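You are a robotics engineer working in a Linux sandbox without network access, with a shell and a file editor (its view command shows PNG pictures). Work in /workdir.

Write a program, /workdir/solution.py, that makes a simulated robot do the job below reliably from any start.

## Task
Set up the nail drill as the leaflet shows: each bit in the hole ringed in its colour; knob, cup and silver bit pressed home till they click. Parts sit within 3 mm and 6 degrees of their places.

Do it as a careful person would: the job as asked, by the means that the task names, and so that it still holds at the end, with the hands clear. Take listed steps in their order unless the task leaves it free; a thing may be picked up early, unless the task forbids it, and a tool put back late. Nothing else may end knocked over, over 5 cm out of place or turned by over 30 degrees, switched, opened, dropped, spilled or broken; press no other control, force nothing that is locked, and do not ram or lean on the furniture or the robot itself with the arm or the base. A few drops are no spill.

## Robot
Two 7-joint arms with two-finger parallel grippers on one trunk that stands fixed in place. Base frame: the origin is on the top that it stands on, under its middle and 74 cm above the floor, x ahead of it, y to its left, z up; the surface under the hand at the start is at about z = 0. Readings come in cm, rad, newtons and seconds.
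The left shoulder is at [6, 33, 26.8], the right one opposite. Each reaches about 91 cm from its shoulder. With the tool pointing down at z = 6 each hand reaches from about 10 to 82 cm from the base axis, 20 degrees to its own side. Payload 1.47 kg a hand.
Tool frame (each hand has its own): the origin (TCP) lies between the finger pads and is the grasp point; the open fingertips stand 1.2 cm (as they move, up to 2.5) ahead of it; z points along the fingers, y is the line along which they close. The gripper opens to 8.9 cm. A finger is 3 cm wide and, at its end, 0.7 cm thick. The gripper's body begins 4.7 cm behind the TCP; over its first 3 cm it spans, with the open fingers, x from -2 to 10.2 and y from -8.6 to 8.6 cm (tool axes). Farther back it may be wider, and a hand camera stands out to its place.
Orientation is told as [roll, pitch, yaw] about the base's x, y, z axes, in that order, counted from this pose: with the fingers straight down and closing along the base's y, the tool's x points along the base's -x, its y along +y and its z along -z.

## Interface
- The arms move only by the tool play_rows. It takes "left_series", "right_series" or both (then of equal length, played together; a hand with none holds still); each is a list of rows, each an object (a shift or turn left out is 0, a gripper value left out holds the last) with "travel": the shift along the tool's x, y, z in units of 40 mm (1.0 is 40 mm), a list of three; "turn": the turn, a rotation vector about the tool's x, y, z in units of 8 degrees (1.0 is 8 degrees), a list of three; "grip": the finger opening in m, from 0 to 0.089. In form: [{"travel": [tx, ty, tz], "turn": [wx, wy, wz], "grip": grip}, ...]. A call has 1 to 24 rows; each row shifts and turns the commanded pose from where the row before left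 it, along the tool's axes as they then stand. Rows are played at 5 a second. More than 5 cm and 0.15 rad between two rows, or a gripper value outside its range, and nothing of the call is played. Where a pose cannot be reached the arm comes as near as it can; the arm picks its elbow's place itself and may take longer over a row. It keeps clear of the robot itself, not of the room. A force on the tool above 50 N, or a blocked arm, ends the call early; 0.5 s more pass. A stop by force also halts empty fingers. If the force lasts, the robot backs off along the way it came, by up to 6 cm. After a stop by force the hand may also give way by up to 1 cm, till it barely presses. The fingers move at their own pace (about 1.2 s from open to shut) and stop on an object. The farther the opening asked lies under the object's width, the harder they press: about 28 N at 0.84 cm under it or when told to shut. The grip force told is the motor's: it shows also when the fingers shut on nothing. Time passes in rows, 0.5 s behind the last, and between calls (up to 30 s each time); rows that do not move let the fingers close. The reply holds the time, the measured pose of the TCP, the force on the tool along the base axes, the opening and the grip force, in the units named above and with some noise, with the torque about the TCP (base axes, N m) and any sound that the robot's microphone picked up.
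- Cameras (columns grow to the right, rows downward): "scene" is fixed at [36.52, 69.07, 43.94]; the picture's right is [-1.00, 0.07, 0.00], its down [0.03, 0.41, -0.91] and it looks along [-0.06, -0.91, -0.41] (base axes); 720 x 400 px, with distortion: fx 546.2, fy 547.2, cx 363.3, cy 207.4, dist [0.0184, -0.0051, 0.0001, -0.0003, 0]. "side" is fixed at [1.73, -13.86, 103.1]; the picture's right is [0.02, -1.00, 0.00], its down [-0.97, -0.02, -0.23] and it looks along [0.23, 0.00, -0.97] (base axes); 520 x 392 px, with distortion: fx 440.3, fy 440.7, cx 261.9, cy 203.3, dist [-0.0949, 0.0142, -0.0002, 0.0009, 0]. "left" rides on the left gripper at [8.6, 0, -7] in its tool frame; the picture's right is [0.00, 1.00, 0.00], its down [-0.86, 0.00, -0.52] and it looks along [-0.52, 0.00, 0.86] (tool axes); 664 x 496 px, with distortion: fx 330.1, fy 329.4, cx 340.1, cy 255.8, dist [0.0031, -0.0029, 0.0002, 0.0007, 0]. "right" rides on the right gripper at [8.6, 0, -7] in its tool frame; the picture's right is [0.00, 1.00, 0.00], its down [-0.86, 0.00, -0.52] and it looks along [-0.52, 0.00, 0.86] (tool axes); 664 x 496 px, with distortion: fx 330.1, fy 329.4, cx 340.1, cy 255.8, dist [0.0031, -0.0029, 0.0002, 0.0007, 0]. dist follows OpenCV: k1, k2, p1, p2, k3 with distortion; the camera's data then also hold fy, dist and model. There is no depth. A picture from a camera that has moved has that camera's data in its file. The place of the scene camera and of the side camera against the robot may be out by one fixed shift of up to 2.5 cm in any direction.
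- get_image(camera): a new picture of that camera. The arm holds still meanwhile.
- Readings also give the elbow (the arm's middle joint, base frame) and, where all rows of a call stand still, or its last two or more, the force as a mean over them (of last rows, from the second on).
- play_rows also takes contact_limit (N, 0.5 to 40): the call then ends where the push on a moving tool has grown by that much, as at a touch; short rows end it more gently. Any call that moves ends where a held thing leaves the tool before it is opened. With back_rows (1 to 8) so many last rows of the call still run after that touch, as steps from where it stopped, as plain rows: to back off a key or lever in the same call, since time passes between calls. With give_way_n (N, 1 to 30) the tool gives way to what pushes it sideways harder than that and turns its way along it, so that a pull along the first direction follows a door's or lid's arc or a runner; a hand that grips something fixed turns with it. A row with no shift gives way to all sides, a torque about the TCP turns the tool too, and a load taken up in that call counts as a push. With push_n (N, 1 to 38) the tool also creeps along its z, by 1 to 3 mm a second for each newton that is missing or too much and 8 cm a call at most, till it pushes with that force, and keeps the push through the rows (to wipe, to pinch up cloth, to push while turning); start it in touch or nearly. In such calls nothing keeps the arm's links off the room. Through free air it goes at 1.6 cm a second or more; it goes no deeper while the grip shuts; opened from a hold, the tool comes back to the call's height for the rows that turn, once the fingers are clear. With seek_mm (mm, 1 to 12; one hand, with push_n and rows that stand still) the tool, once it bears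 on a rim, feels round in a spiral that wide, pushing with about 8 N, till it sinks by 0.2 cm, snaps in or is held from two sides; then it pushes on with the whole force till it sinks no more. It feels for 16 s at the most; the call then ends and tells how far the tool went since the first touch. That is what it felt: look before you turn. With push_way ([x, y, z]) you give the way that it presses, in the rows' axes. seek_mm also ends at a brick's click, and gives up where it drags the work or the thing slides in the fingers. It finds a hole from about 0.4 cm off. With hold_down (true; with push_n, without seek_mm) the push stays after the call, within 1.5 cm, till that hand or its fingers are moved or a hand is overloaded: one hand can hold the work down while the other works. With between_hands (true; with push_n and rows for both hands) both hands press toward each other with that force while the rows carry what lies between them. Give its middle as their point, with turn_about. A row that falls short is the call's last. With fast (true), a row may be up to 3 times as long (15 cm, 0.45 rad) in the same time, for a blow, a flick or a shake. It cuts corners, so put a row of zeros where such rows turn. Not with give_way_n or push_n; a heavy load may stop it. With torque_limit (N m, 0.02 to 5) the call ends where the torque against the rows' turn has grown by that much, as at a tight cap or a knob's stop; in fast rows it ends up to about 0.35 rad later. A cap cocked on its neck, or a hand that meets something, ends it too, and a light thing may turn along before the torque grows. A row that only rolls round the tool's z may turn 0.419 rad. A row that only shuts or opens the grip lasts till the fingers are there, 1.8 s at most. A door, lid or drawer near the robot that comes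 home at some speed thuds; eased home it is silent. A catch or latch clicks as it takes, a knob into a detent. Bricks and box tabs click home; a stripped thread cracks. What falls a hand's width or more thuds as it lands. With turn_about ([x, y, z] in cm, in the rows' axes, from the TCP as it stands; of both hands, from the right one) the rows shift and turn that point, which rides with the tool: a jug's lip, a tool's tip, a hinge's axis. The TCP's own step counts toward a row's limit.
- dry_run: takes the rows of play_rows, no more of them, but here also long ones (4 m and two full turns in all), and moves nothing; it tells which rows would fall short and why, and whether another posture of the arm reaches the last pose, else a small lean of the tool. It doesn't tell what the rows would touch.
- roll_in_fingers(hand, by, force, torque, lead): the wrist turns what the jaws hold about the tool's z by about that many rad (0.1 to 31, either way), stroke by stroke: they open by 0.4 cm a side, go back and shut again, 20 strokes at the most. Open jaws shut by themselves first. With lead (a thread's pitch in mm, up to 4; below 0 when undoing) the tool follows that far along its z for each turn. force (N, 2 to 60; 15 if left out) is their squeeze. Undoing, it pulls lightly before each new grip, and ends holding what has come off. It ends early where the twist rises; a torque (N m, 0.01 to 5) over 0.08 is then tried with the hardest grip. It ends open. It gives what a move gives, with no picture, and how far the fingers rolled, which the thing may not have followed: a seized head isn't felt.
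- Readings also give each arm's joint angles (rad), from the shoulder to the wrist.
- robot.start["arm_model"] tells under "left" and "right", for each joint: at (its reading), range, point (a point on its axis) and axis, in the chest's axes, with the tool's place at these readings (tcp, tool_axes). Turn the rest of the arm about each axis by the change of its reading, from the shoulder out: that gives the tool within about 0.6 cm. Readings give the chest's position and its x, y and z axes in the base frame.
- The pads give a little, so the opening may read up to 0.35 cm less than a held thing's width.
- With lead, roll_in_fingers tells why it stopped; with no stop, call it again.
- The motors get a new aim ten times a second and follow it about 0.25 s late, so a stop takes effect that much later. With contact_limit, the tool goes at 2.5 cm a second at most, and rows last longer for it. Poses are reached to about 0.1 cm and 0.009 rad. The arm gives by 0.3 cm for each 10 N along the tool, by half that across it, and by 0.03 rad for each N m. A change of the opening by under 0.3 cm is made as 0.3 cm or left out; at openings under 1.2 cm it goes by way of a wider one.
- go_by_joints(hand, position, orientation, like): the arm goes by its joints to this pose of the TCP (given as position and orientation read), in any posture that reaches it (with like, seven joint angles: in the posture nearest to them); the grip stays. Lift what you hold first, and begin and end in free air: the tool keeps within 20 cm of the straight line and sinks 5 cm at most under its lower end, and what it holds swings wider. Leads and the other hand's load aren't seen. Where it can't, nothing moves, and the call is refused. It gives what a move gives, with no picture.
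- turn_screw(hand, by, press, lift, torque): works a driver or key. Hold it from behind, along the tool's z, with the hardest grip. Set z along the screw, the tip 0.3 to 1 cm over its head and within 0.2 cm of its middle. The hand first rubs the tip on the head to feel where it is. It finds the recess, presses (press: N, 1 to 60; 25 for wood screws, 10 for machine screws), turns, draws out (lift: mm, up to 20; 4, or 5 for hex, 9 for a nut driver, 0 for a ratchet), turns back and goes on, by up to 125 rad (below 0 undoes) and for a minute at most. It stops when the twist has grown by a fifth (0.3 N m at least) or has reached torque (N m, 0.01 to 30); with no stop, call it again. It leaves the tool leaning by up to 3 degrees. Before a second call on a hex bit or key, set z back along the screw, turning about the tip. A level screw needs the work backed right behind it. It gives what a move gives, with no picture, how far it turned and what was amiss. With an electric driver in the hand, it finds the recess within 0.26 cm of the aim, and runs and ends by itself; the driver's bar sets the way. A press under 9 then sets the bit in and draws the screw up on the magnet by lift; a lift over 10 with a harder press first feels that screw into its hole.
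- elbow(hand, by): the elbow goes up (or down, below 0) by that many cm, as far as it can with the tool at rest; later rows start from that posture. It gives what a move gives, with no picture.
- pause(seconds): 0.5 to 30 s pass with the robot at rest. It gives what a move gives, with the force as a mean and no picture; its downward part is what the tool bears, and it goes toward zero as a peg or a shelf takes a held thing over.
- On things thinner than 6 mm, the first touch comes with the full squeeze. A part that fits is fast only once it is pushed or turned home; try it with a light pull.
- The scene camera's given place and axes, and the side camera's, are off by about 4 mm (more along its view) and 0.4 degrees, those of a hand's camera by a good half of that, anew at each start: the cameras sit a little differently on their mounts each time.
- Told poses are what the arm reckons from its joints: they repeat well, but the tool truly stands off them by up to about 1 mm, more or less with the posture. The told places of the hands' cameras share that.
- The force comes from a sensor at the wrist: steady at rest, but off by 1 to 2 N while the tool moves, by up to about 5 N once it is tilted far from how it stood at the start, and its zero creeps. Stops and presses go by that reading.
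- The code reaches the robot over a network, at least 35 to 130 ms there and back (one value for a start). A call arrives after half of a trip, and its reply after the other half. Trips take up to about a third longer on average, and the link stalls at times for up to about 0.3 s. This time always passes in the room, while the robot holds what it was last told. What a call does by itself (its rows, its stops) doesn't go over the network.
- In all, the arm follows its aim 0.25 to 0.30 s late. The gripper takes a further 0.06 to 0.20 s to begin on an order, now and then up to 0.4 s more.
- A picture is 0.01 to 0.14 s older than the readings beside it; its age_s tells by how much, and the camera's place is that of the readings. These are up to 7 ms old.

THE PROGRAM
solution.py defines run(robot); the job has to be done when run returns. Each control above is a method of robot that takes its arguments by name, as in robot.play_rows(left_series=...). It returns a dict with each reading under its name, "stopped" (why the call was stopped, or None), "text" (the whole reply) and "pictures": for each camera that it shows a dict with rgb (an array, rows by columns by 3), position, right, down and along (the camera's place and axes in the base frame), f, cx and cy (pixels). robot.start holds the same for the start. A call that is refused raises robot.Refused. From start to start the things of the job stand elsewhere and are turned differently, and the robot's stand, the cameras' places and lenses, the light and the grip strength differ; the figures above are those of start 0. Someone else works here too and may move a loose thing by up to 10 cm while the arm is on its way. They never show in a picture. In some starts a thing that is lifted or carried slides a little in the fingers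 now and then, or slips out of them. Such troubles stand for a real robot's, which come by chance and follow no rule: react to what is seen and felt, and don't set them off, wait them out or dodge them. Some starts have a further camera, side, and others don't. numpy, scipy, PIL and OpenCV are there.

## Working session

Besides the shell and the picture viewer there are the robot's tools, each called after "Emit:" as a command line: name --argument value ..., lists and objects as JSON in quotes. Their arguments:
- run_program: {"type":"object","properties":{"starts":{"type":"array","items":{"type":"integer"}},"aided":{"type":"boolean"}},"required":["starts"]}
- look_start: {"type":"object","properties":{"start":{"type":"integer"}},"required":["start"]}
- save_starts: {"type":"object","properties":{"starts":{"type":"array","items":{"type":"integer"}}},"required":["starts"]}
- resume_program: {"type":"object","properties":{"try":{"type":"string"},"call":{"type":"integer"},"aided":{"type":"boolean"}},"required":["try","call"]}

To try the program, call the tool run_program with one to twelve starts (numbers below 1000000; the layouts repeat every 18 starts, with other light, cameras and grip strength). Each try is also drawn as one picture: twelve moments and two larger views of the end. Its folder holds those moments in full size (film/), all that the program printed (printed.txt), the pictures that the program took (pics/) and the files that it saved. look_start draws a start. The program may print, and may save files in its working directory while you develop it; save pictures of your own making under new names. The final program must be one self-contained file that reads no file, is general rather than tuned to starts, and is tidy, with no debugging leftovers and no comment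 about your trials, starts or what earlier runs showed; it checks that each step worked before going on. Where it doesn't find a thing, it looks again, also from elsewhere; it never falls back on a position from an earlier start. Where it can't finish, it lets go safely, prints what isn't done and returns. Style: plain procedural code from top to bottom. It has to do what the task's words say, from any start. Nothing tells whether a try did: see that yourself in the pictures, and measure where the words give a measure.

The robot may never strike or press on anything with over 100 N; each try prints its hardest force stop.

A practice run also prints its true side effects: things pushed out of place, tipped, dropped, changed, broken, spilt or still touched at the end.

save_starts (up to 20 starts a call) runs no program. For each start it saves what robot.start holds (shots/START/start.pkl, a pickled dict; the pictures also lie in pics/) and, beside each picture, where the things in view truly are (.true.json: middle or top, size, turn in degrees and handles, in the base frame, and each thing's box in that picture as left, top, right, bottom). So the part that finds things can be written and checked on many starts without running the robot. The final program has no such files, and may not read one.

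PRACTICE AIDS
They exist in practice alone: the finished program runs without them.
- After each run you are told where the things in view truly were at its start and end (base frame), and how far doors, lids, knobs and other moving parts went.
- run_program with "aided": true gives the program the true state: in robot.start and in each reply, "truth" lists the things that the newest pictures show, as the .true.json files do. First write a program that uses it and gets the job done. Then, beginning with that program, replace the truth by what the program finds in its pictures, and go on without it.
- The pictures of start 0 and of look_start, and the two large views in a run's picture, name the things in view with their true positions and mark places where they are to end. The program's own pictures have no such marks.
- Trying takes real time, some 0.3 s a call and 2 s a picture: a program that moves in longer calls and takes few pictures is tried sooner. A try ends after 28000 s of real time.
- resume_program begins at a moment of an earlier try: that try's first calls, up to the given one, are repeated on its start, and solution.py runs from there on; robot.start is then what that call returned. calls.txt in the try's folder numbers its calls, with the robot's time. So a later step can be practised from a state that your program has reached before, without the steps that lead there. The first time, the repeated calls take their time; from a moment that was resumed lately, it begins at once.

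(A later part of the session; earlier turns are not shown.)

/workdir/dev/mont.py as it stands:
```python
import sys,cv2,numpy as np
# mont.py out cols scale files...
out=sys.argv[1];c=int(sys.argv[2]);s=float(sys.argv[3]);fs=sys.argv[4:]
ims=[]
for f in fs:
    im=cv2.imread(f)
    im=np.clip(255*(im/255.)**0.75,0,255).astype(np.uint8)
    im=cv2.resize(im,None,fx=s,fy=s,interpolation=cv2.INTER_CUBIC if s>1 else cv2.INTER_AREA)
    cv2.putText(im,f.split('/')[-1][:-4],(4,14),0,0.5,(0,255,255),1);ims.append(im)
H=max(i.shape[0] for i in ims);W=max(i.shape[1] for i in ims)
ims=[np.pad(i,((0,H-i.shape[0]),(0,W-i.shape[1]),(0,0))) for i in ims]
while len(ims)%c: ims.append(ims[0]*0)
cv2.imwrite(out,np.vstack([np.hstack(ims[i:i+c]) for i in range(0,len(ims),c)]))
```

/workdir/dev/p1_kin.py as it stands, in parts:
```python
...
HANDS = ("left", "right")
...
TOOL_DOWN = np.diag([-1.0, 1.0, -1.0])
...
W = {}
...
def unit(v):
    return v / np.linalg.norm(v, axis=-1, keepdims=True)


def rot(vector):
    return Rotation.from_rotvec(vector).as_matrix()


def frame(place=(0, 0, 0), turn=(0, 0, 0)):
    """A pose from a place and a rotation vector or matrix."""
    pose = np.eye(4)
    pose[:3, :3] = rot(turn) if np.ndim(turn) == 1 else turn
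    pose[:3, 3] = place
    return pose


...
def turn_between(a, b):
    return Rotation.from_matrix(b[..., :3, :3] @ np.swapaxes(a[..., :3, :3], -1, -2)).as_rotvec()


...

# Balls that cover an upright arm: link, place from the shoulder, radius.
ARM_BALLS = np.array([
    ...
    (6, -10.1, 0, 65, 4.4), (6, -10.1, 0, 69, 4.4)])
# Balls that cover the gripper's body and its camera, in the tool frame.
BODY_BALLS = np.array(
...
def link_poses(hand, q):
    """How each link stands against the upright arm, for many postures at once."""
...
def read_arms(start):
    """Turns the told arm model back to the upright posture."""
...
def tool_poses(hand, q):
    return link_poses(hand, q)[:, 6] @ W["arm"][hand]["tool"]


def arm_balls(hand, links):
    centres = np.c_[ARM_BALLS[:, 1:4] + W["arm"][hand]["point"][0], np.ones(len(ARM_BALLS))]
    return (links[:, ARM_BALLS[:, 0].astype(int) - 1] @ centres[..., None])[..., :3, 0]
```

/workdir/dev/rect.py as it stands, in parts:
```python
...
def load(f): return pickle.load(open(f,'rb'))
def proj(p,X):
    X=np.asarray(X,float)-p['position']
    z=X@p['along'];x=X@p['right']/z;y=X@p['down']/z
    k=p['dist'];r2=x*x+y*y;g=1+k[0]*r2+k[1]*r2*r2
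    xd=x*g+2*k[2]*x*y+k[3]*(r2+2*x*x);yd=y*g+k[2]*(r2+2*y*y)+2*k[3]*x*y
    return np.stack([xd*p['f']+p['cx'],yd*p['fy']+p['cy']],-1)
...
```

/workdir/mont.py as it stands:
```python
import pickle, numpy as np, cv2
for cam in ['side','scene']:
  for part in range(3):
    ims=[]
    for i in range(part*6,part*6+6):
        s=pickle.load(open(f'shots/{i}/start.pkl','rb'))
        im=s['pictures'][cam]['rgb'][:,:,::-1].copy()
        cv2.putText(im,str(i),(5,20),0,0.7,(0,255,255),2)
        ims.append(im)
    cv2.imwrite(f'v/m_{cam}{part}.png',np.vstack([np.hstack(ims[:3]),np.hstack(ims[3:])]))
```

View /workdir/v/a.png

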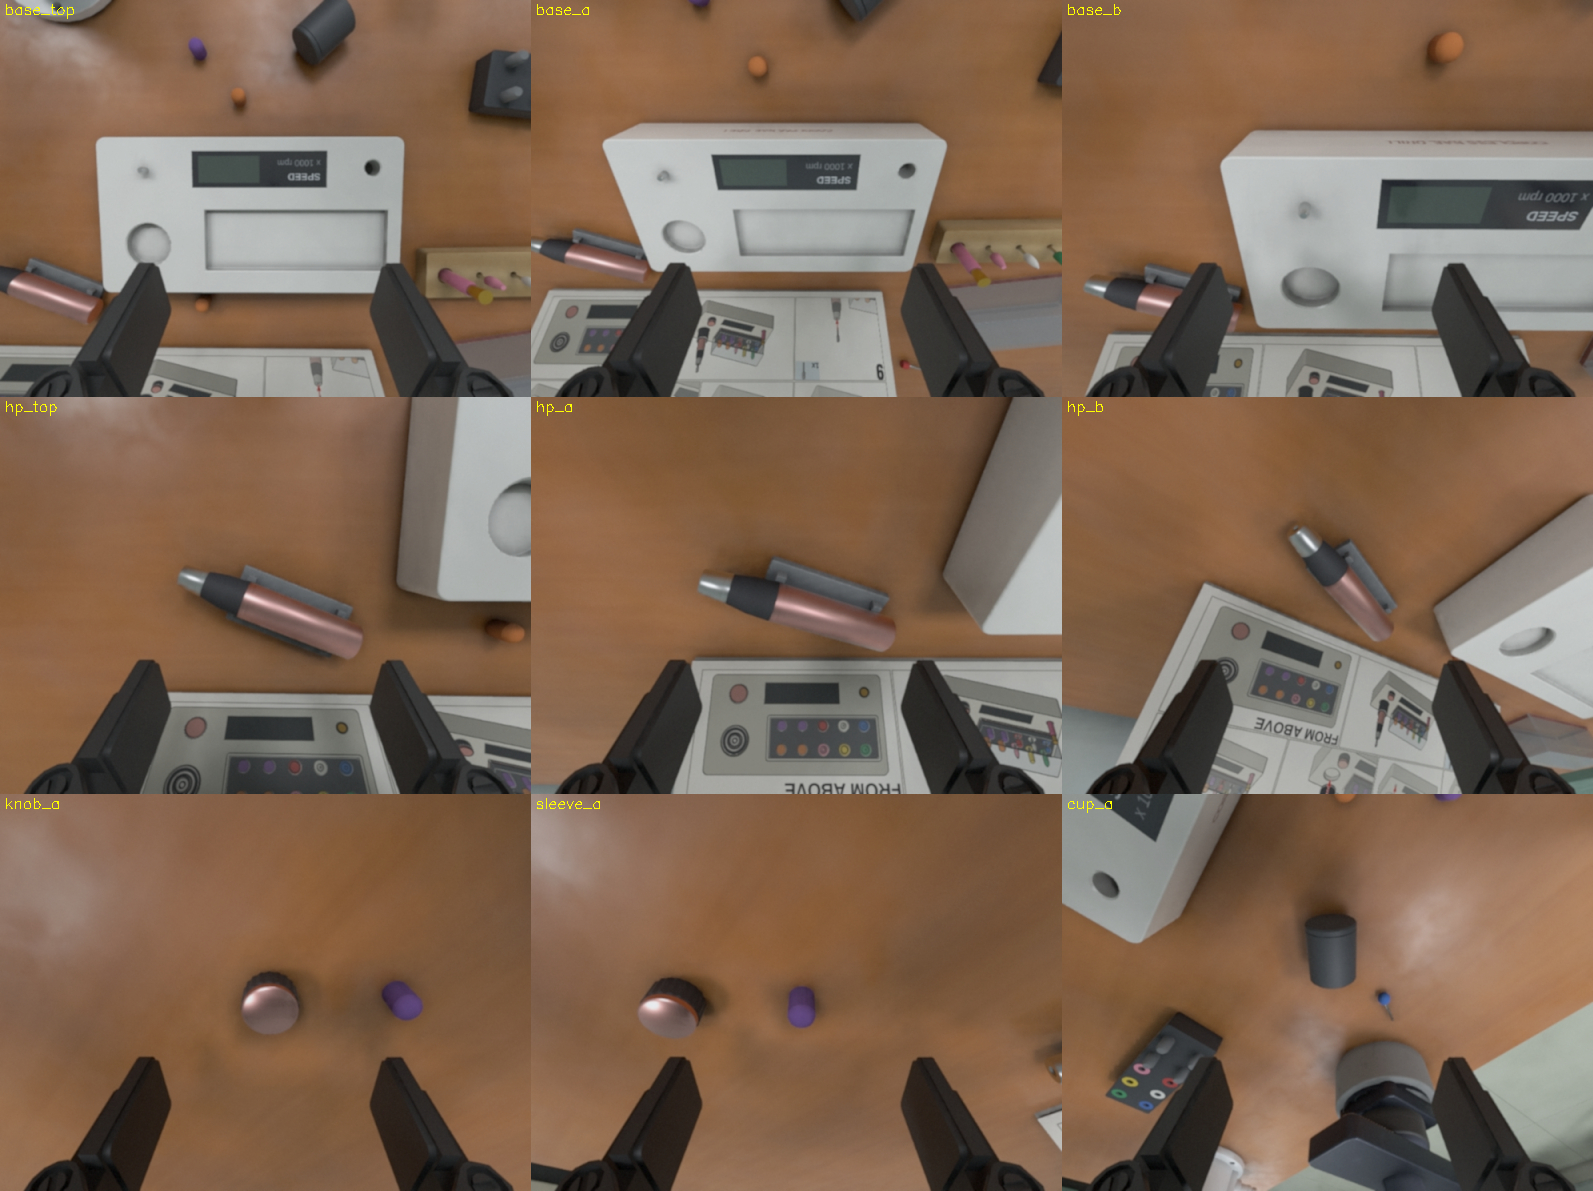

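View /workdir/v/b.png

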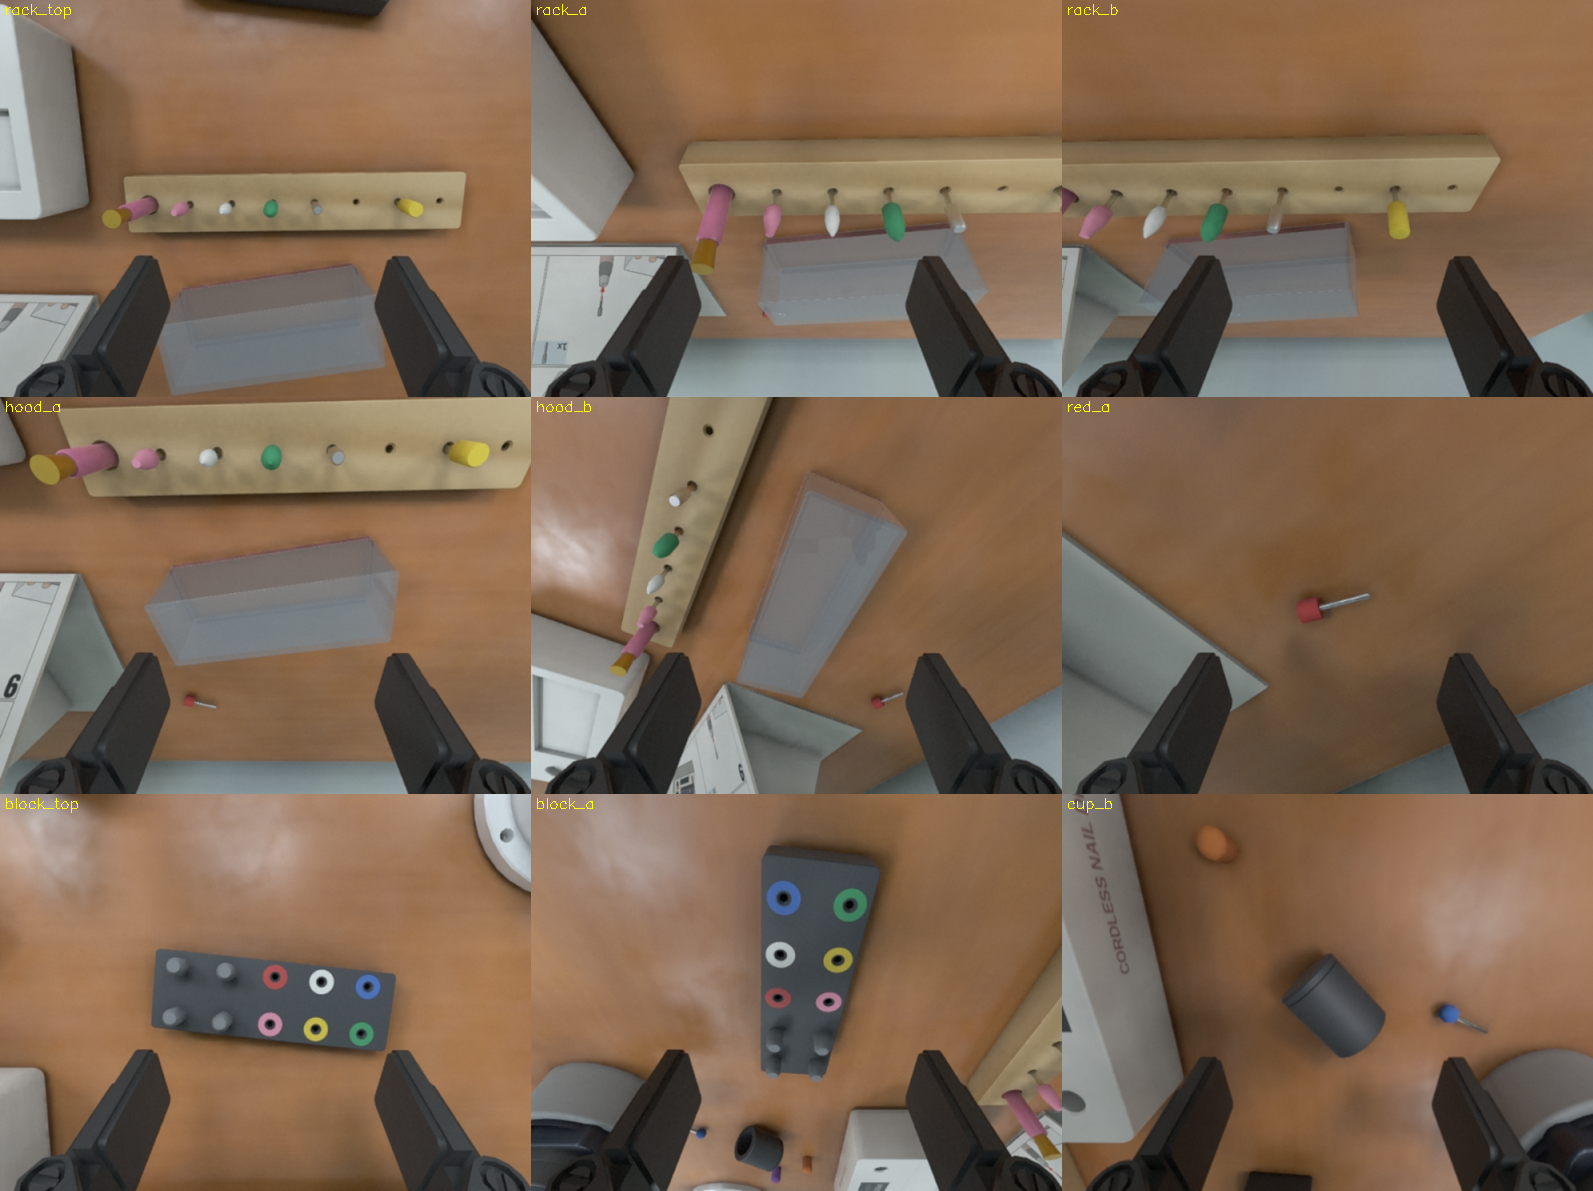

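```bash
cd /workdir; python dev/mont.py v/a.png 3 0.9 runs/003_start0/leaf{0,1,2,3,4,5}.png; python - <<'E'
import json,glob
for s in range(18):
    T={}
    for f in glob.glob(f'shots/{s}/pics/*.true.json'):
        d=json.load(open(f))
        if s==0 and 'side' in f: print(str(d)[:700])
        break
E
cat summ.py
```

```text
{'time_s': 0.0, 'things': [{'name': 'bit block', 'centre': [19.1, 13.6, 1.7], 'size': [15.0, 5.0, 3.4], 'yaw': -96.0, 'tilt': 0, 'foot_top_z': [0.0, 3.4], 'box': [115, 211, 181, 241]}, {'name': 'green bullet bit', 'centre': [36.4, 12.8, 3.0], 'size': [1.0, 1.0, 4.7], 'yaw': 91.0, 'tilt': 3, 'foot_top_z': [0.6, 5.3]}, {'name': 'yellow barrel bit', 'centre': [36.2, 22.4, 2.8], 'size': [1.0, 1.0, 4.4], 'yaw': 91.0, 'tilt': 3, 'foot_top_z': [0.6, 5.0], 'box': [113, 151, 119, 158]}, {'name': 'pink cone bit', 'centre': [36.5, 6.4, 2.8], 'size': [0.9, 0.9, 4.3], 'yaw': 91.0, 'tilt': 3, 'foot_top_z': [0.6, 4.9]}, {'name': 'blue ball bit', 'centre': [6.2, -7.1, 0.4], 'size': [1.1, 1.1, 3.7], 'yaw': 6
import pickle, json, glob, numpy as np, cv2
for i in range(18):
    s=pickle.load(open(f'shots/{i}/start.pkl','rb'))
    print('=== ',i, list(s['pictures']), s['left_position'], s['right_position'], s['chest position'], s['pictures']['scene']['position'])
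    t=json.load(open(f'shots/{i}/pics/000_scene.true.json'))['things']
    for x in t: print('   ',x['name'],x['centre'],x['size'],x['yaw'],x['tilt'],x['foot_top_z'])
```

View /workdir/v/a.png

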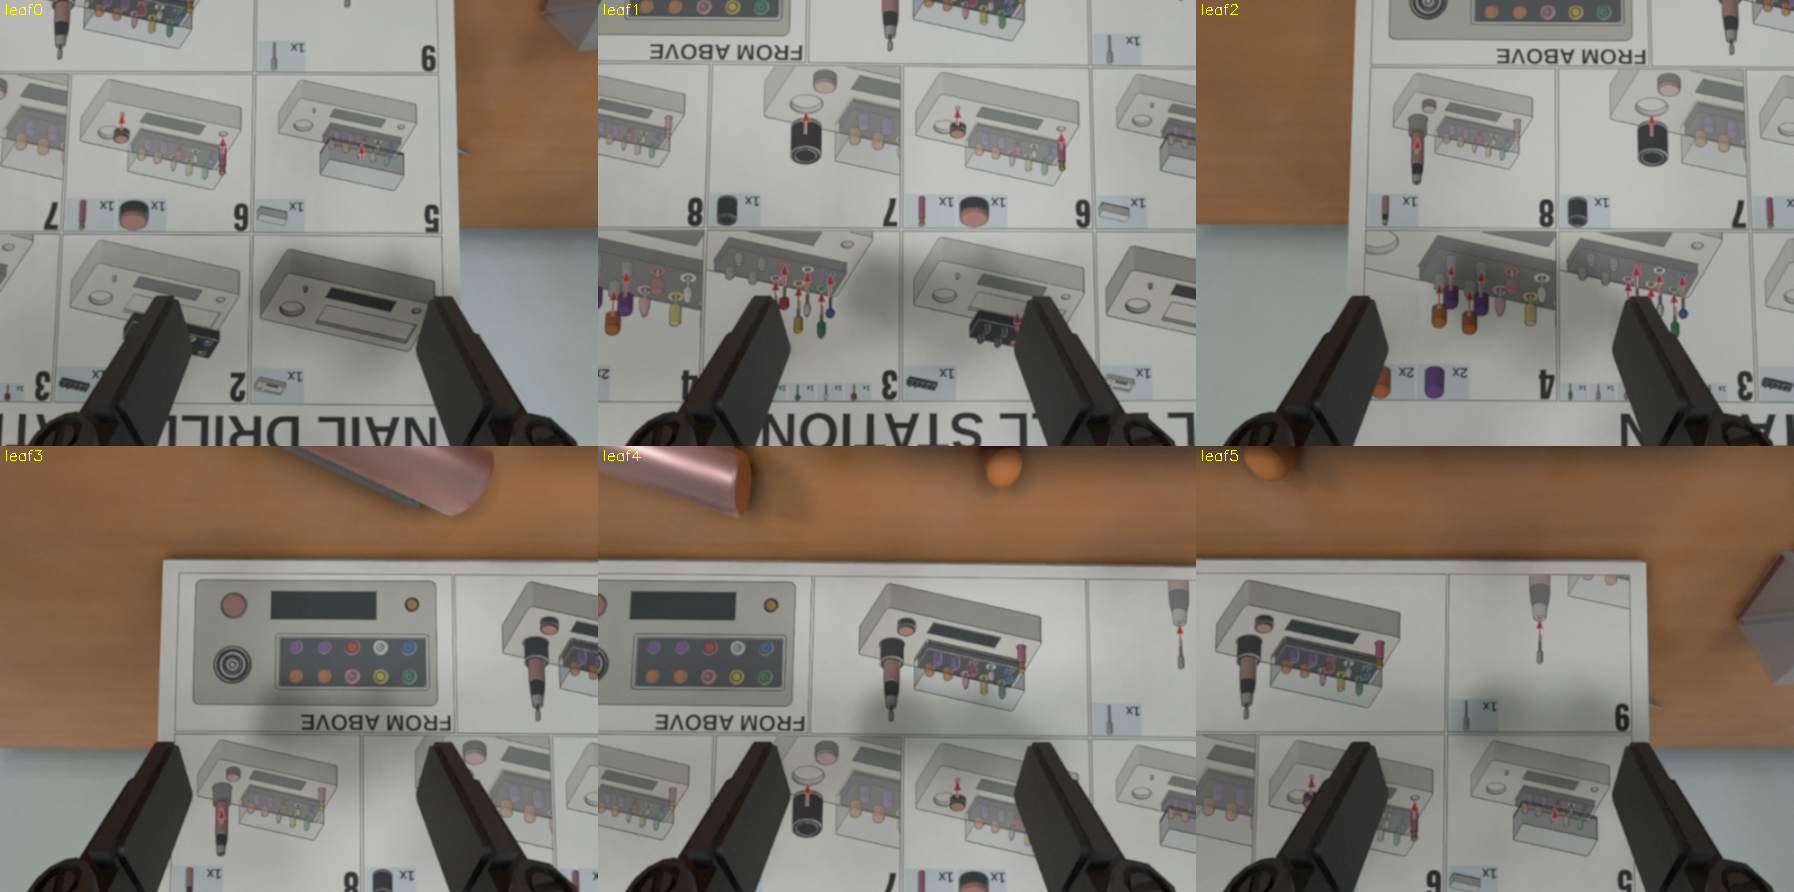

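```bash
cd /workdir; python - <<'E'
import pickle,numpy as np
np.set_printoptions(precision=3,suppress=True,linewidth=150)
exec(open('dev/p1_kin.py').read())
for i in (0,12):
    s=pickle.load(open(f'shots/{i}/start.pkl','rb'))
    read_arms(s)
    for h in HANDS:
        a=W['arm'][h]
        print(h,'axis',a['axis'].round(2).tolist(),'\npoint',a['point'].round(2).tolist(),'\nrange',a['range'],'\ntool',a['tool'].round(2).tolist())
        print(s[h+'_joint angles'],s[h+'_position'],s[h+'_orientation'])
print(s.keys()); print({k:(v if k!='rgb' else v.shape) for k,v in s['pictures']['left'].items()})
for i in range(18):
    s=pickle.load(open(f'shots/{i}/start.pkl','rb'))
    print(i,list(s['pictures']),s['left_position'],s['right_position'],np.round(s['left_joint angles'],1),np.round(s['right_joint angles'],1))
E
cat runs/004_start0/calls.txt | head -8
```

```text
left axis [[0.0, 0.0, -1.0], [0.0, 1.0, 0.0], [-0.0, -0.0, -1.0], [0.0, 1.0, 0.0], [0.0, 0.0, -1.0], [0.0, 1.0, 0.0], [0.0, -0.0, -1.0]] 
point [[5.99, 32.99, 26.8], [5.99, 32.99, 26.8], [5.99, 32.99, 56.11], [11.24, 32.99, 56.1], [3.49, 32.99, 90.35], [3.49, 32.99, 90.35], [-4.12, 33.0, 100.05]] 
range [[-3.054 -2.025 -3.054 -0.052 -3.054 -1.658 -3.054]
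 [ 3.054  2.059  3.054  3.159  3.054  3.107  3.054]] 
tool [[-1.0, -0.0, -0.0, -4.13], [0.0, -1.0, 0.0, 33.0], [-0.0, 0.0, 1.0, 115.03], [0.0, 0.0, 0.0, 1.0]]
[0.656, -0.387, -0.278, 2.168, -0.106, 1.347, -2.717] [41.12, 21.27, 31.12] [0.0, 0.0, 0.001]
right axis [[0.0, 0.0, 1.0], [-0.0, 1.0, 0.0], [-0.0, 0.0, 1.0], [-0.0, 1.0, -0.0], [0.0, 0.0, 1.0], [-0.0, 1.0, -0.0], [-0.0, 0.0, 1.0]] 
point [[5.99, -33.01, 26.8], [5.99, -33.01, 26.8], [5.99, -33.01, 56.1], [11.24, -33.01, 56.1], [3.49, -33.01, 90.36], [3.49, -33.01, 90.36], [-4.11, -33.01, 100.05]] 
range [[-3.054 -2.025 -3.054 -0.052 -3.054 -1.658 -3.054]
 [ 3.054  2.059  3.054  3.159  3.054  3.107  3.054]] 
tool [[-1.0, 0.0, -0.0, -4.11], [-0.0, -1.0, 0.0, -33.0], [-0.0, 0.0, 1.0, 115.03], [0.0, 0.0, 0.0, 1.0]]
[1.073, -0.466, -0.414, 2.166, -0.183, 1.407, -2.412] [36.42, -14.4, 32.48] [0.002, -0.002, 0.0]
left axis [[0.0, 0.0, -1.0], [0.0, 1.0, 0.0], [0.0, 0.0, -1.0], [-0.0, 1.0, 0.0], [-0.0, 0.0, -1.0], [-0.0, 1.0, 0.0], [-0.0, 0.0, -1.0]] 
point [[5.99, 33.0, 26.8], [5.99, 33.0, 26.8], [5.99, 33.0, 56.1], [11.24, 33.0, 56.1], [3.49, 33.0, 90.35], [3.49, 33.0, 90.35], [-4.11, 33.0, 100.06]] 
range [[-3.054 -2.025 -3.054 -0.052 -3.054 -1.658 -3.054]
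 [ 3.054  2.059  3.054  3.159  3.054  3.107  3.054]] 
tool [[-1.0, 0.0, 0.0, -4.12], [-0.0, -1.0, -0.0, 33.0], [0.0, -0.0, 1.0, 115.04], [0.0, 0.0, 0.0, 1.0]]
[0.695, -0.246, -0.244, 2.087, -0.061, 1.293, -2.669] [43.31, 16.27, 29.86] [0.0, 0.0, -0.002]
right axis [[0.0, 0.0, 1.0], [-0.0, 1.0, 0.0], [-0.0, -0.0, 1.0], [-0.0, 1.0, -0.0], [-0.0, 0.0, 1.0], [-0.0, 1.0, -0.0], [-0.0, 0.0, 1.0]] 
point [[5.99, -33.0, 26.8], [5.99, -33.0, 26.8], [5.99, -33.0, 56.1], [11.25, -33.0, 56.11], [3.5, -33.0, 90.36], [3.5, -33.0, 90.36], [-4.1, -33.0, 100.06]] 
range [[-3.054 -2.025 -3.054 -0.052 -3.054 -1.658 -3.054]
 [ 3.054  2.059  3.054  3.159  3.054  3.107  3.054]] 
tool [[-1.0, -0.0, -0.0, -4.11], [0.0, -1.0, 0.0, -33.0], [-0.0, 0.0, 1.0, 115.04], [0.0, 0.0, 0.0, 1.0]]
[1.443, -0.408, -0.862, 2.073, -0.314, 1.353, -2.449] [43.16, -16.58, 30.13] [-0.002, 0.0, 0.0]
dict_keys(['stopped', 'text', 'clock', 'left_position', 'left_orientation', 'left_contact_force', 'left_wrist_torque', 'left_width', 'left_gripper_force', 'left_joint angles', 'left_elbow', 'right_position', 'right_orientation', 'right_contact_force', 'right_wrist_torque', 'right_width', 'right_gripper_force', 'right_joint angles', 'right_elbow', 'chest position', 'chest axes', 'pictures', 'arm_model'])
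{'position': array([34.72, 16.31, 36.92]), 'right': array([ 0.003,  1.   , -0.001]), 'down': array([ 0.856, -0.002,  0.517]), 'along': array([ 0.517, -0.002, -0.856]), 'f': 330.1, 'cx': 340.1, 'cy': 255.8, 'fy': 329.4, 'dist': array([ 0.003, -0.003,  0.   ,  0.001,  0.   ]), 'model': 'radial', 'age_s': 0.108, 'rgb': (496, 664, 3)}
0 ['scene', 'right', 'left', 'side'] [41.12, 21.27, 31.12] [36.42, -14.4, 32.48] [ 0.7 -0.4 -0.3  2.2 -0.1  1.3 -2.7] [ 1.1 -0.5 -0.4  2.2 -0.2  1.4 -2.4]
1 ['scene', 'right', 'left', 'side'] [45.81, -6.38, 23.27] [18.64, -70.98, 34.14] [ 0.7  0.3  0.1  1.6 -0.   1.2 -2.3] [-1.2 -0.3 -0.1  2.  -0.   1.4  1.9]
2 ['scene', 'right', 'left', 'side'] [37.19, 52.25, 36.34] [46.28, 2.29, 35.26] [-0.8 -0.4  0.2  2.   0.1  1.5  2.5] [ 0.6  0.2  0.1  1.4 -0.   1.5 -2.4]
3 ['scene', 'right', 'left', 'side'] [6.79, 73.07, 36.09] [39.05, 3.15, 27.89] [-1.5 -0.3 -0.   1.9 -0.   1.5  1.6] [ 0.7  0.   0.1  1.8 -0.   1.3 -2.3]
4 ['scene', 'right', 'left', 'side'] [40.64, 22.13, 26.6] [35.39, -16.69, 35.22] [ 0.6 -0.4 -0.3  2.3 -0.1  1.2 -2.7] [ 1.1 -0.5 -0.4  2.1 -0.2  1.5 -2.4]
5 ['scene', 'right', 'left', 'side'] [39.03, 24.99, 29.84] [46.25, -1.75, 35.21] [ 0.7 -0.5 -0.4  2.3 -0.2  1.3 -2.7] [ 0.5  0.1  0.2  1.5 -0.   1.5 -2.5]
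6 ['scene', 'right', 'left', 'side'] [37.51, 11.21, 34.9] [41.95, -33.03, 26.1] [ 1.1 -0.3 -0.4  2.  -0.1  1.5 -2.4] [-1.  -0.6  0.8  2.3  0.5  1.3  2.7]
7 ['scene', 'right', 'left', 'side'] [40.94, 21.58, 32.88] [38.26, -8.39, 33.38] [ 1.4 -0.6 -0.8  2.1 -0.4  1.5 -2.4] [ 0.8 -0.3 -0.1  2.  -0.   1.4 -2.5]
8 ['scene', 'right', 'left', 'side'] [38.61, 6.47, 33.78] [35.35, -29.96, 33.29] [ 0.7 -0.2 -0.   1.9 -0.   1.4 -2.5] [ 1.2 -0.9 -0.7  2.3 -0.5  1.7 -2.4]
9 ['scene', 'right', 'left', 'side'] [41.61, 20.32, 29.33] [36.25, -14.89, 34.7] [ 0.7 -0.4 -0.3  2.2 -0.1  1.3 -2.7] [ 1.  -0.5 -0.4  2.1 -0.2  1.5 -2.4]
10 ['scene', 'right', 'left', 'side'] [42.14, 19.13, 28.1] [38.45, -7.41, 30.48] [ 1.4 -0.5 -0.8  2.2 -0.4  1.3 -2.4] [ 0.7 -0.2 -0.1  2.1 -0.   1.3 -2.5]
11 ['scene', 'right', 'left', 'side'] [38.97, 24.97, 28.17] [37.43, -11.45, 31.99] [ 0.6 -0.5 -0.3  2.3 -0.2  1.3 -2.8] [ 0.8 -0.3 -0.2  2.1 -0.1  1.4 -2.5]
12 ['scene', 'right', 'left', 'side'] [43.31, 16.27, 29.86] [43.16, -16.58, 30.13] [ 0.7 -0.2 -0.2  2.1 -0.1  1.3 -2.7] [ 1.4 -0.4 -0.9  2.1 -0.3  1.4 -2.4]
13 ['scene', 'right', 'left', 'side'] [45.18, 27.01, 29.8] [35.63, -16.33, 35.31] [ 1.3 -0.5 -0.9  2.1 -0.4  1.4 -2.6] [ 1.1 -0.5 -0.4  2.1 -0.2  1.5 -2.4]
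14 ['scene', 'right', 'left', 'side'] [6.83, 73.03, 32.87] [38.58, 6.5, 30.5] [-1.5 -0.3 -0.   2.  -0.   1.4  1.6] [ 0.8  0.1  0.1  1.7 -0.   1.3 -2.3]
15 ['scene', 'right', 'left', 'side'] [43.29, 16.39, 26.88] [34.9, -17.8, 35.38] [ 0.7 -0.2 -0.2  2.2 -0.1  1.2 -2.7] [ 1.1 -0.6 -0.4  2.2 -0.2  1.5 -2.4]
16 ['scene', 'right', 'left', 'side'] [47.19, 45.18, 32.35] [46.22, -2.92, 28.32] [-1.1 -0.2  0.7  1.9  0.2  1.4  2.7] [ 0.4  0.1  0.2  1.8 -0.   1.3 -2.5]
17 ['scene', 'right', 'left', 'side'] [35.33, 29.9, 33.0] [38.14, -8.84, 30.87] [ 1.1 -0.9 -0.6  2.3 -0.5  1.6 -2.5] [ 0.8 -0.3 -0.1  2.1 -0.   1.3 -2.5]
1 1.5 s play_rows
2 2.9 s play_rows
3 2.9 s get_image
4 4.4 s play_rows
5 5.2 s play_rows
6 5.2 s get_image
7 6.5 s play_rows
8 7.5 s play_rows
```

```bash
cd /workdir; python - <<'E'
import cv2,numpy as np,os
ims=[]
for i in range(18):
    f=f'shots/{i}/pics/000_side.png'
    if not os.path.exists(f): f=f'shots/{i}/pics/000_scene.png'
    im=cv2.imread(f); im=cv2.resize(im,(346,261),interpolation=cv2.INTER_AREA)
    cv2.putText(im,str(i),(4,18),0,0.7,(0,255,255),2); ims.append(im)
ims+= [ims[0]*0]*2
cv2.imwrite('v/a.png',np.vstack([np.hstack(ims[i:i+5]) for i in range(0,20,5)]))
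E
```

```text
(no output)
```

View /workdir/v/a.png

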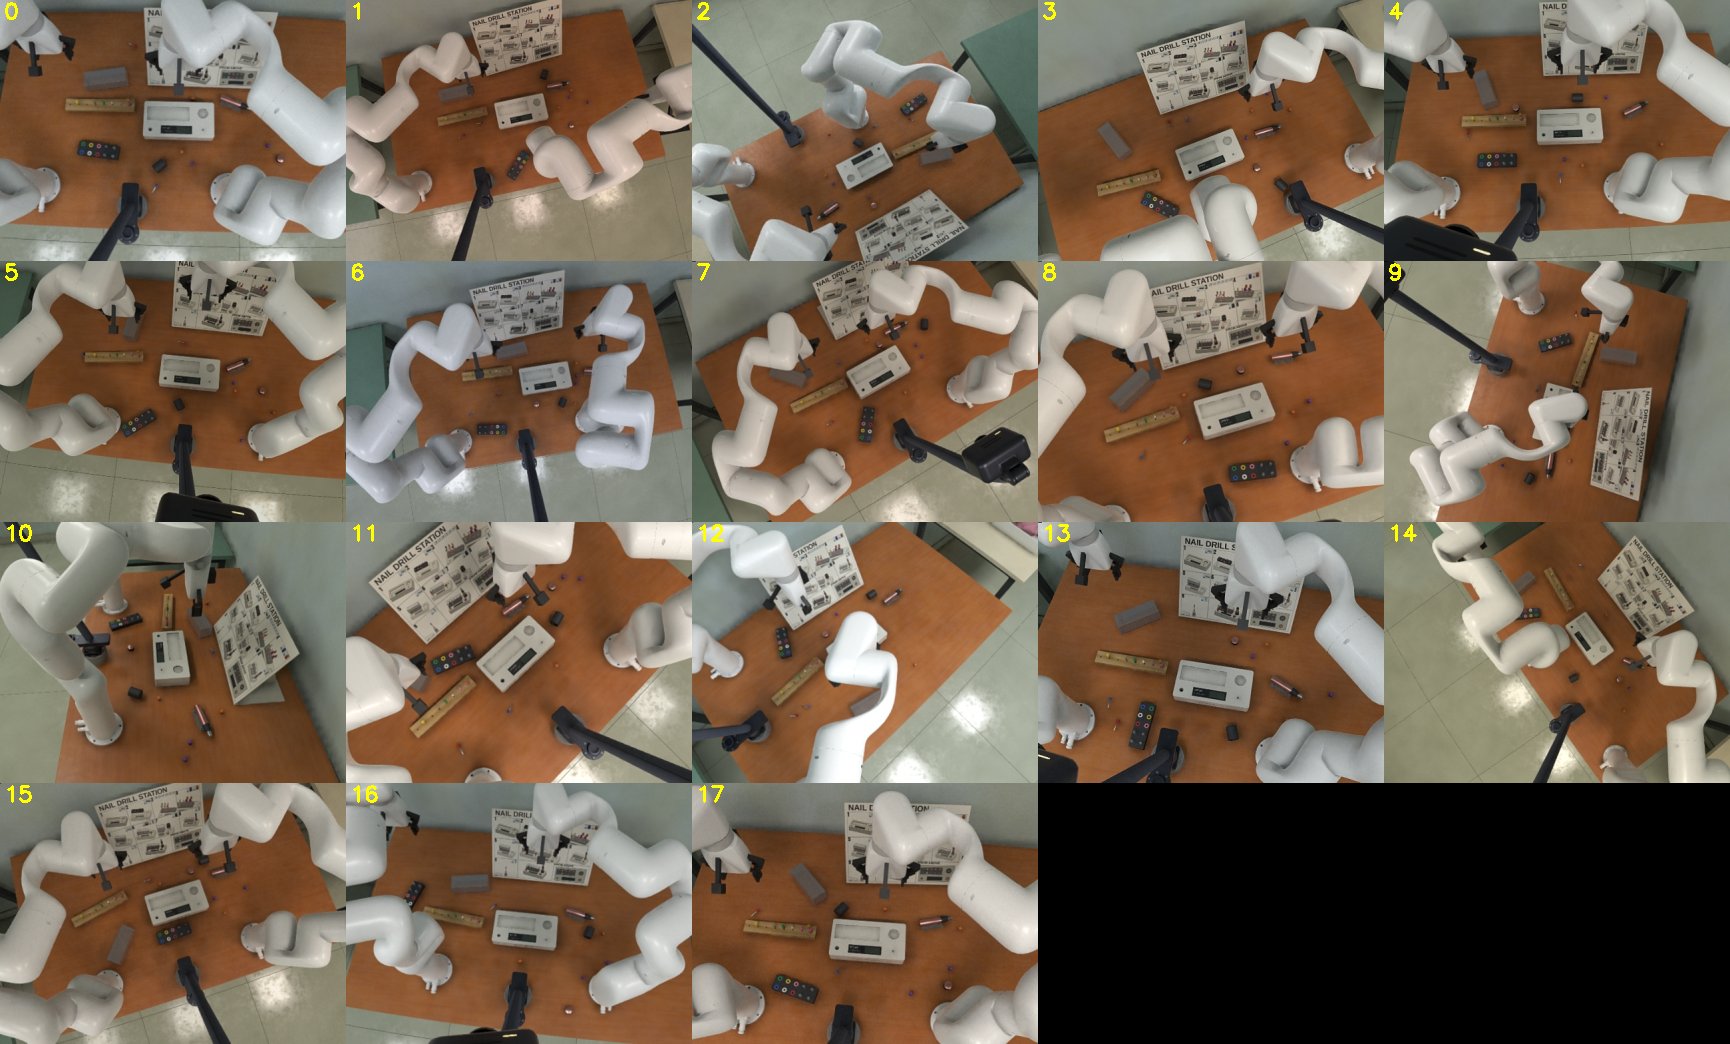

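```bash
cd /workdir; python - <<'E'
s=open('dev/p1_kin.py').read()
a=s.index('# Balls that cover an upright arm'); b=s.index('# Balls that cover the gripper')
s=s[:a]+'''# Balls that cover the upright right arm: link, place from the shoulder, radius.
ARM_BALLS = np.array([
    (1, 0, 0, -7, 5), (1, 0, 0, 0, 5), (1, 0, 4, 0, 5),
    (2, 0, 8, 0, 5), (2, 0, 8, 7, 5), (2, 0, 8, 13, 5), (2, 0, 4, 13, 5), (2, 0, 0, 14, 5),
    (3, 0, 0, 19, 4.8), (3, 2, 0, 24, 4.8), (3, 5.2, 0, 29.3, 5), (3, 5.2, -3, 29.3, 5),
    (4, 5.2, -7, 29.3, 4.8), (4, 1.5, -7, 34, 4.8), (4, -2.5, -6, 39, 4.8), (4, -2.5, -1, 40, 4.8),
    (4, -2.5, 0, 45, 4.6), (5, -2.5, 0, 50, 4.4), (5, -2.5, -4, 54, 3.8), (5, -2.5, -6.5, 59, 3.6),
    (5, -2.5, -6, 63.5, 4.2), (6, -2.5, 0, 63.5, 4.6), (6, -6.5, 0, 63.5, 4.6), (6, -10.1, 0, 61, 4.4),
    (6, -10.1, 0, 65, 4.4), (6, -10.1, 0, 69, 4.4)])
'''+s[b:]
a=s.index('def arm_balls')
s=s[:a]+'''def arm_balls(hand, links):
    arm = W["arm"][hand]
    centres = np.c_[ARM_BALLS[:, 1:4] * (1, arm["axis"][0, 2], 1) + arm["point"][0], np.ones(len(ARM_BALLS))]
    return (links[:, ARM_BALLS[:, 0].astype(int) - 1] @ centres[..., None])[..., :3, 0]


def solve(hand, goals, q, rounds):
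    """Damped least squares from postures q to tool poses; tells which of them arrived."""
    arm = W["arm"][hand]
    low, high = arm["range"] + [[0.06], [-0.06]]
    for step in range(rounds + 1):
        links = link_poses(hand, q)
        tool = links[:, 6] @ arm["tool"]
        miss = np.c_[goals[..., :3, 3] - tool[:, :3, 3], 20 * turn_between(tool, goals)]
        if step == rounds:
            return q, np.abs(miss).max(1) < 0.1
        axes = (links[..., :3, :3] @ arm["axis"][..., None])[..., 0]
        points = (links[..., :3, :3] @ arm["point"][..., None])[..., 0] + links[..., :3, 3]
        effect = np.concatenate([np.cross(axes, tool[:, None, :3, 3] - points), 20 * axes], 2)
        effect *= np.clip(np.minimum(q - low, high - q) / 0.3, 0.3, 1)[..., None]
        change = (effect @ np.linalg.solve(effect.transpose(0, 2, 1) @ effect + 2 * np.eye(6), miss[..., None]))[..., 0]
        change *= np.clip(np.minimum(q - low, high - q) / 0.3, 0.3, 1)
        q = np.clip(q + change / np.maximum(1, np.abs(change).max(1, keepdims=True) / 0.6), low, high)


def first_guesses(hand, goals):
    """For each tool pose, postures with the elbow upright or leaning and the wrist either way round."""
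    arm = W["arm"][hand]
    wrist = goals[:, :3, 3] - 25 * goals[:, :3, 2] - arm["point"][0]
    heading = np.arctan2(wrist[:, 1], wrist[:, 0]) * arm["axis"][0, 2]
    stretch = np.clip(np.linalg.norm(wrist, axis=1) / 64, 0.2, 0.98)
    bend = 2 * np.arccos(stretch) + 0.3
    lift = np.pi / 2 - np.arcsin(unit(wrist)[:, 2]) - np.arccos(stretch)
    guesses = []
    for lean, flip in ((0, 0), (0.8, 0), (-0.8, 0), (0, 1.7), (0, -1.7), (0.8, -1.7), (-0.8, 1.7)):
        q = np.zeros((len(goals), 7))
        q[:, 0], q[:, 1], q[:, 2], q[:, 3], q[:, 4] = heading - lean, lift, lean, bend, flip
        q[:, 5] = np.pi - bend - lift + 0.6
        rest = turn_between(tool_poses(hand, q), goals)
        q[:, 6] = np.sum(rest * goals[:, :3, 2], 1) * arm["axis"][6, 2]
        guesses.append(np.clip(q, *(arm["range"] + [[0.2], [-0.2]])))
    return np.stack(guesses, 1)
'''
open('dev/p1_kin.py','w').write(s)
E
cat > dev/t_ik.py <<'E'
import pickle,time,numpy as np
np.set_printoptions(precision=2,suppress=True,linewidth=150)
exec(open('dev/p1_kin.py').read())
s=pickle.load(open('shots/0/start.pkl','rb'));read_arms(s)
rng=np.random.default_rng(0)
G=[]
for i in range(300):
    p=[rng.uniform(0,70),rng.uniform(-60,30),rng.uniform(2,15)]
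    R=rot(Z*rng.uniform(-np.pi,np.pi))@rot(Y*rng.choice([0,0,0.5,-0.5,1,-1]))@TOOL_DOWN
    G.append(frame(p,R))
G=np.array(G)
g=first_guesses('right',G)
print(g[0],tool_poses('right',g[0])[:,:3,3],G[0][:3,3])
for r in (10,15,20,30,60):
    t=time.time();q,ok=solve('right',np.repeat(G,7,0),g.reshape(-1,7),r);ok=ok.reshape(-1,7)
    print(r,time.time()-t,ok.mean(0),ok.any(1).mean())
g=rng.uniform(*W['arm']['right']['range'],(300*30,7))
q,ok2=solve('right',np.repeat(G,30,0),g,60);print('random',ok2.reshape(-1,30).any(1).mean())
# overlay
import cv2,sys
sys.path.insert(0,'dev');from rect import proj
ims=[]
for i in (0,7,10,12):
    s=pickle.load(open(f'shots/{i}/start.pkl','rb'));read_arms(s);p=s['pictures']['side'];im=p['rgb'][:,:,::-1].copy()
    for h in HANDS:
        c=arm_balls(h,link_poses(h,s[h+'_joint angles']))[0]
        for x,r in zip(c,ARM_BALLS[:,4]):
            u=proj(p,x);cv2.circle(im,tuple(int(v) for v in u),int(r*p['f']/((x-p['position'])@p['along'])),(0,0,255),1)
    ims.append(im)
cv2.imwrite('v/a.png',np.vstack([np.hstack(ims[:2]),np.hstack(ims[2:])]))
E
python dev/t_ik.py
```

```text
[[-0.07  0.63  0.    2.14  0.    0.97 -0.17]
 [-0.87  0.63  0.8   2.14  0.    0.97 -0.18]
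 [ 0.73  0.63 -0.8   2.14  0.    0.97 -0.16]
 [-0.07  0.63  0.    2.14  1.7   0.97 -1.5 ]
 [-0.07  0.63  0.    2.14 -1.7   0.97  1.2 ]
 [-0.87  0.63  0.8   2.14 -1.7   0.97  0.98]
 [ 0.73  0.63 -0.8   2.14  1.7   0.97 -1.31]] [[ 39.33 -35.34  -6.45]
 [ 45.73 -28.27   1.88]
 [ 44.67 -43.24   1.88]
 [ 57.28 -20.68   0.07]
 [ 55.04 -52.38   0.06]
 [ 57.9  -48.98   3.41]
 [ 59.63 -24.43   3.43]] [ 44.59 -35.72   2.53]
10 0.20102620124816895 [0.75 0.73 0.75 0.68 0.67 0.73 0.74] 0.8366666666666667
15 0.22984576225280762 [0.76 0.74 0.77 0.69 0.69 0.77 0.76] 0.84
20 0.22818732261657715 [0.76 0.75 0.77 0.69 0.7  0.77 0.77] 0.8433333333333334
30 0.34623217582702637 [0.77 0.75 0.77 0.7  0.71 0.78 0.77] 0.8466666666666667
60 0.9113175868988037 [0.78 0.76 0.77 0.7  0.72 0.8  0.78] 0.85
random 0.88
```

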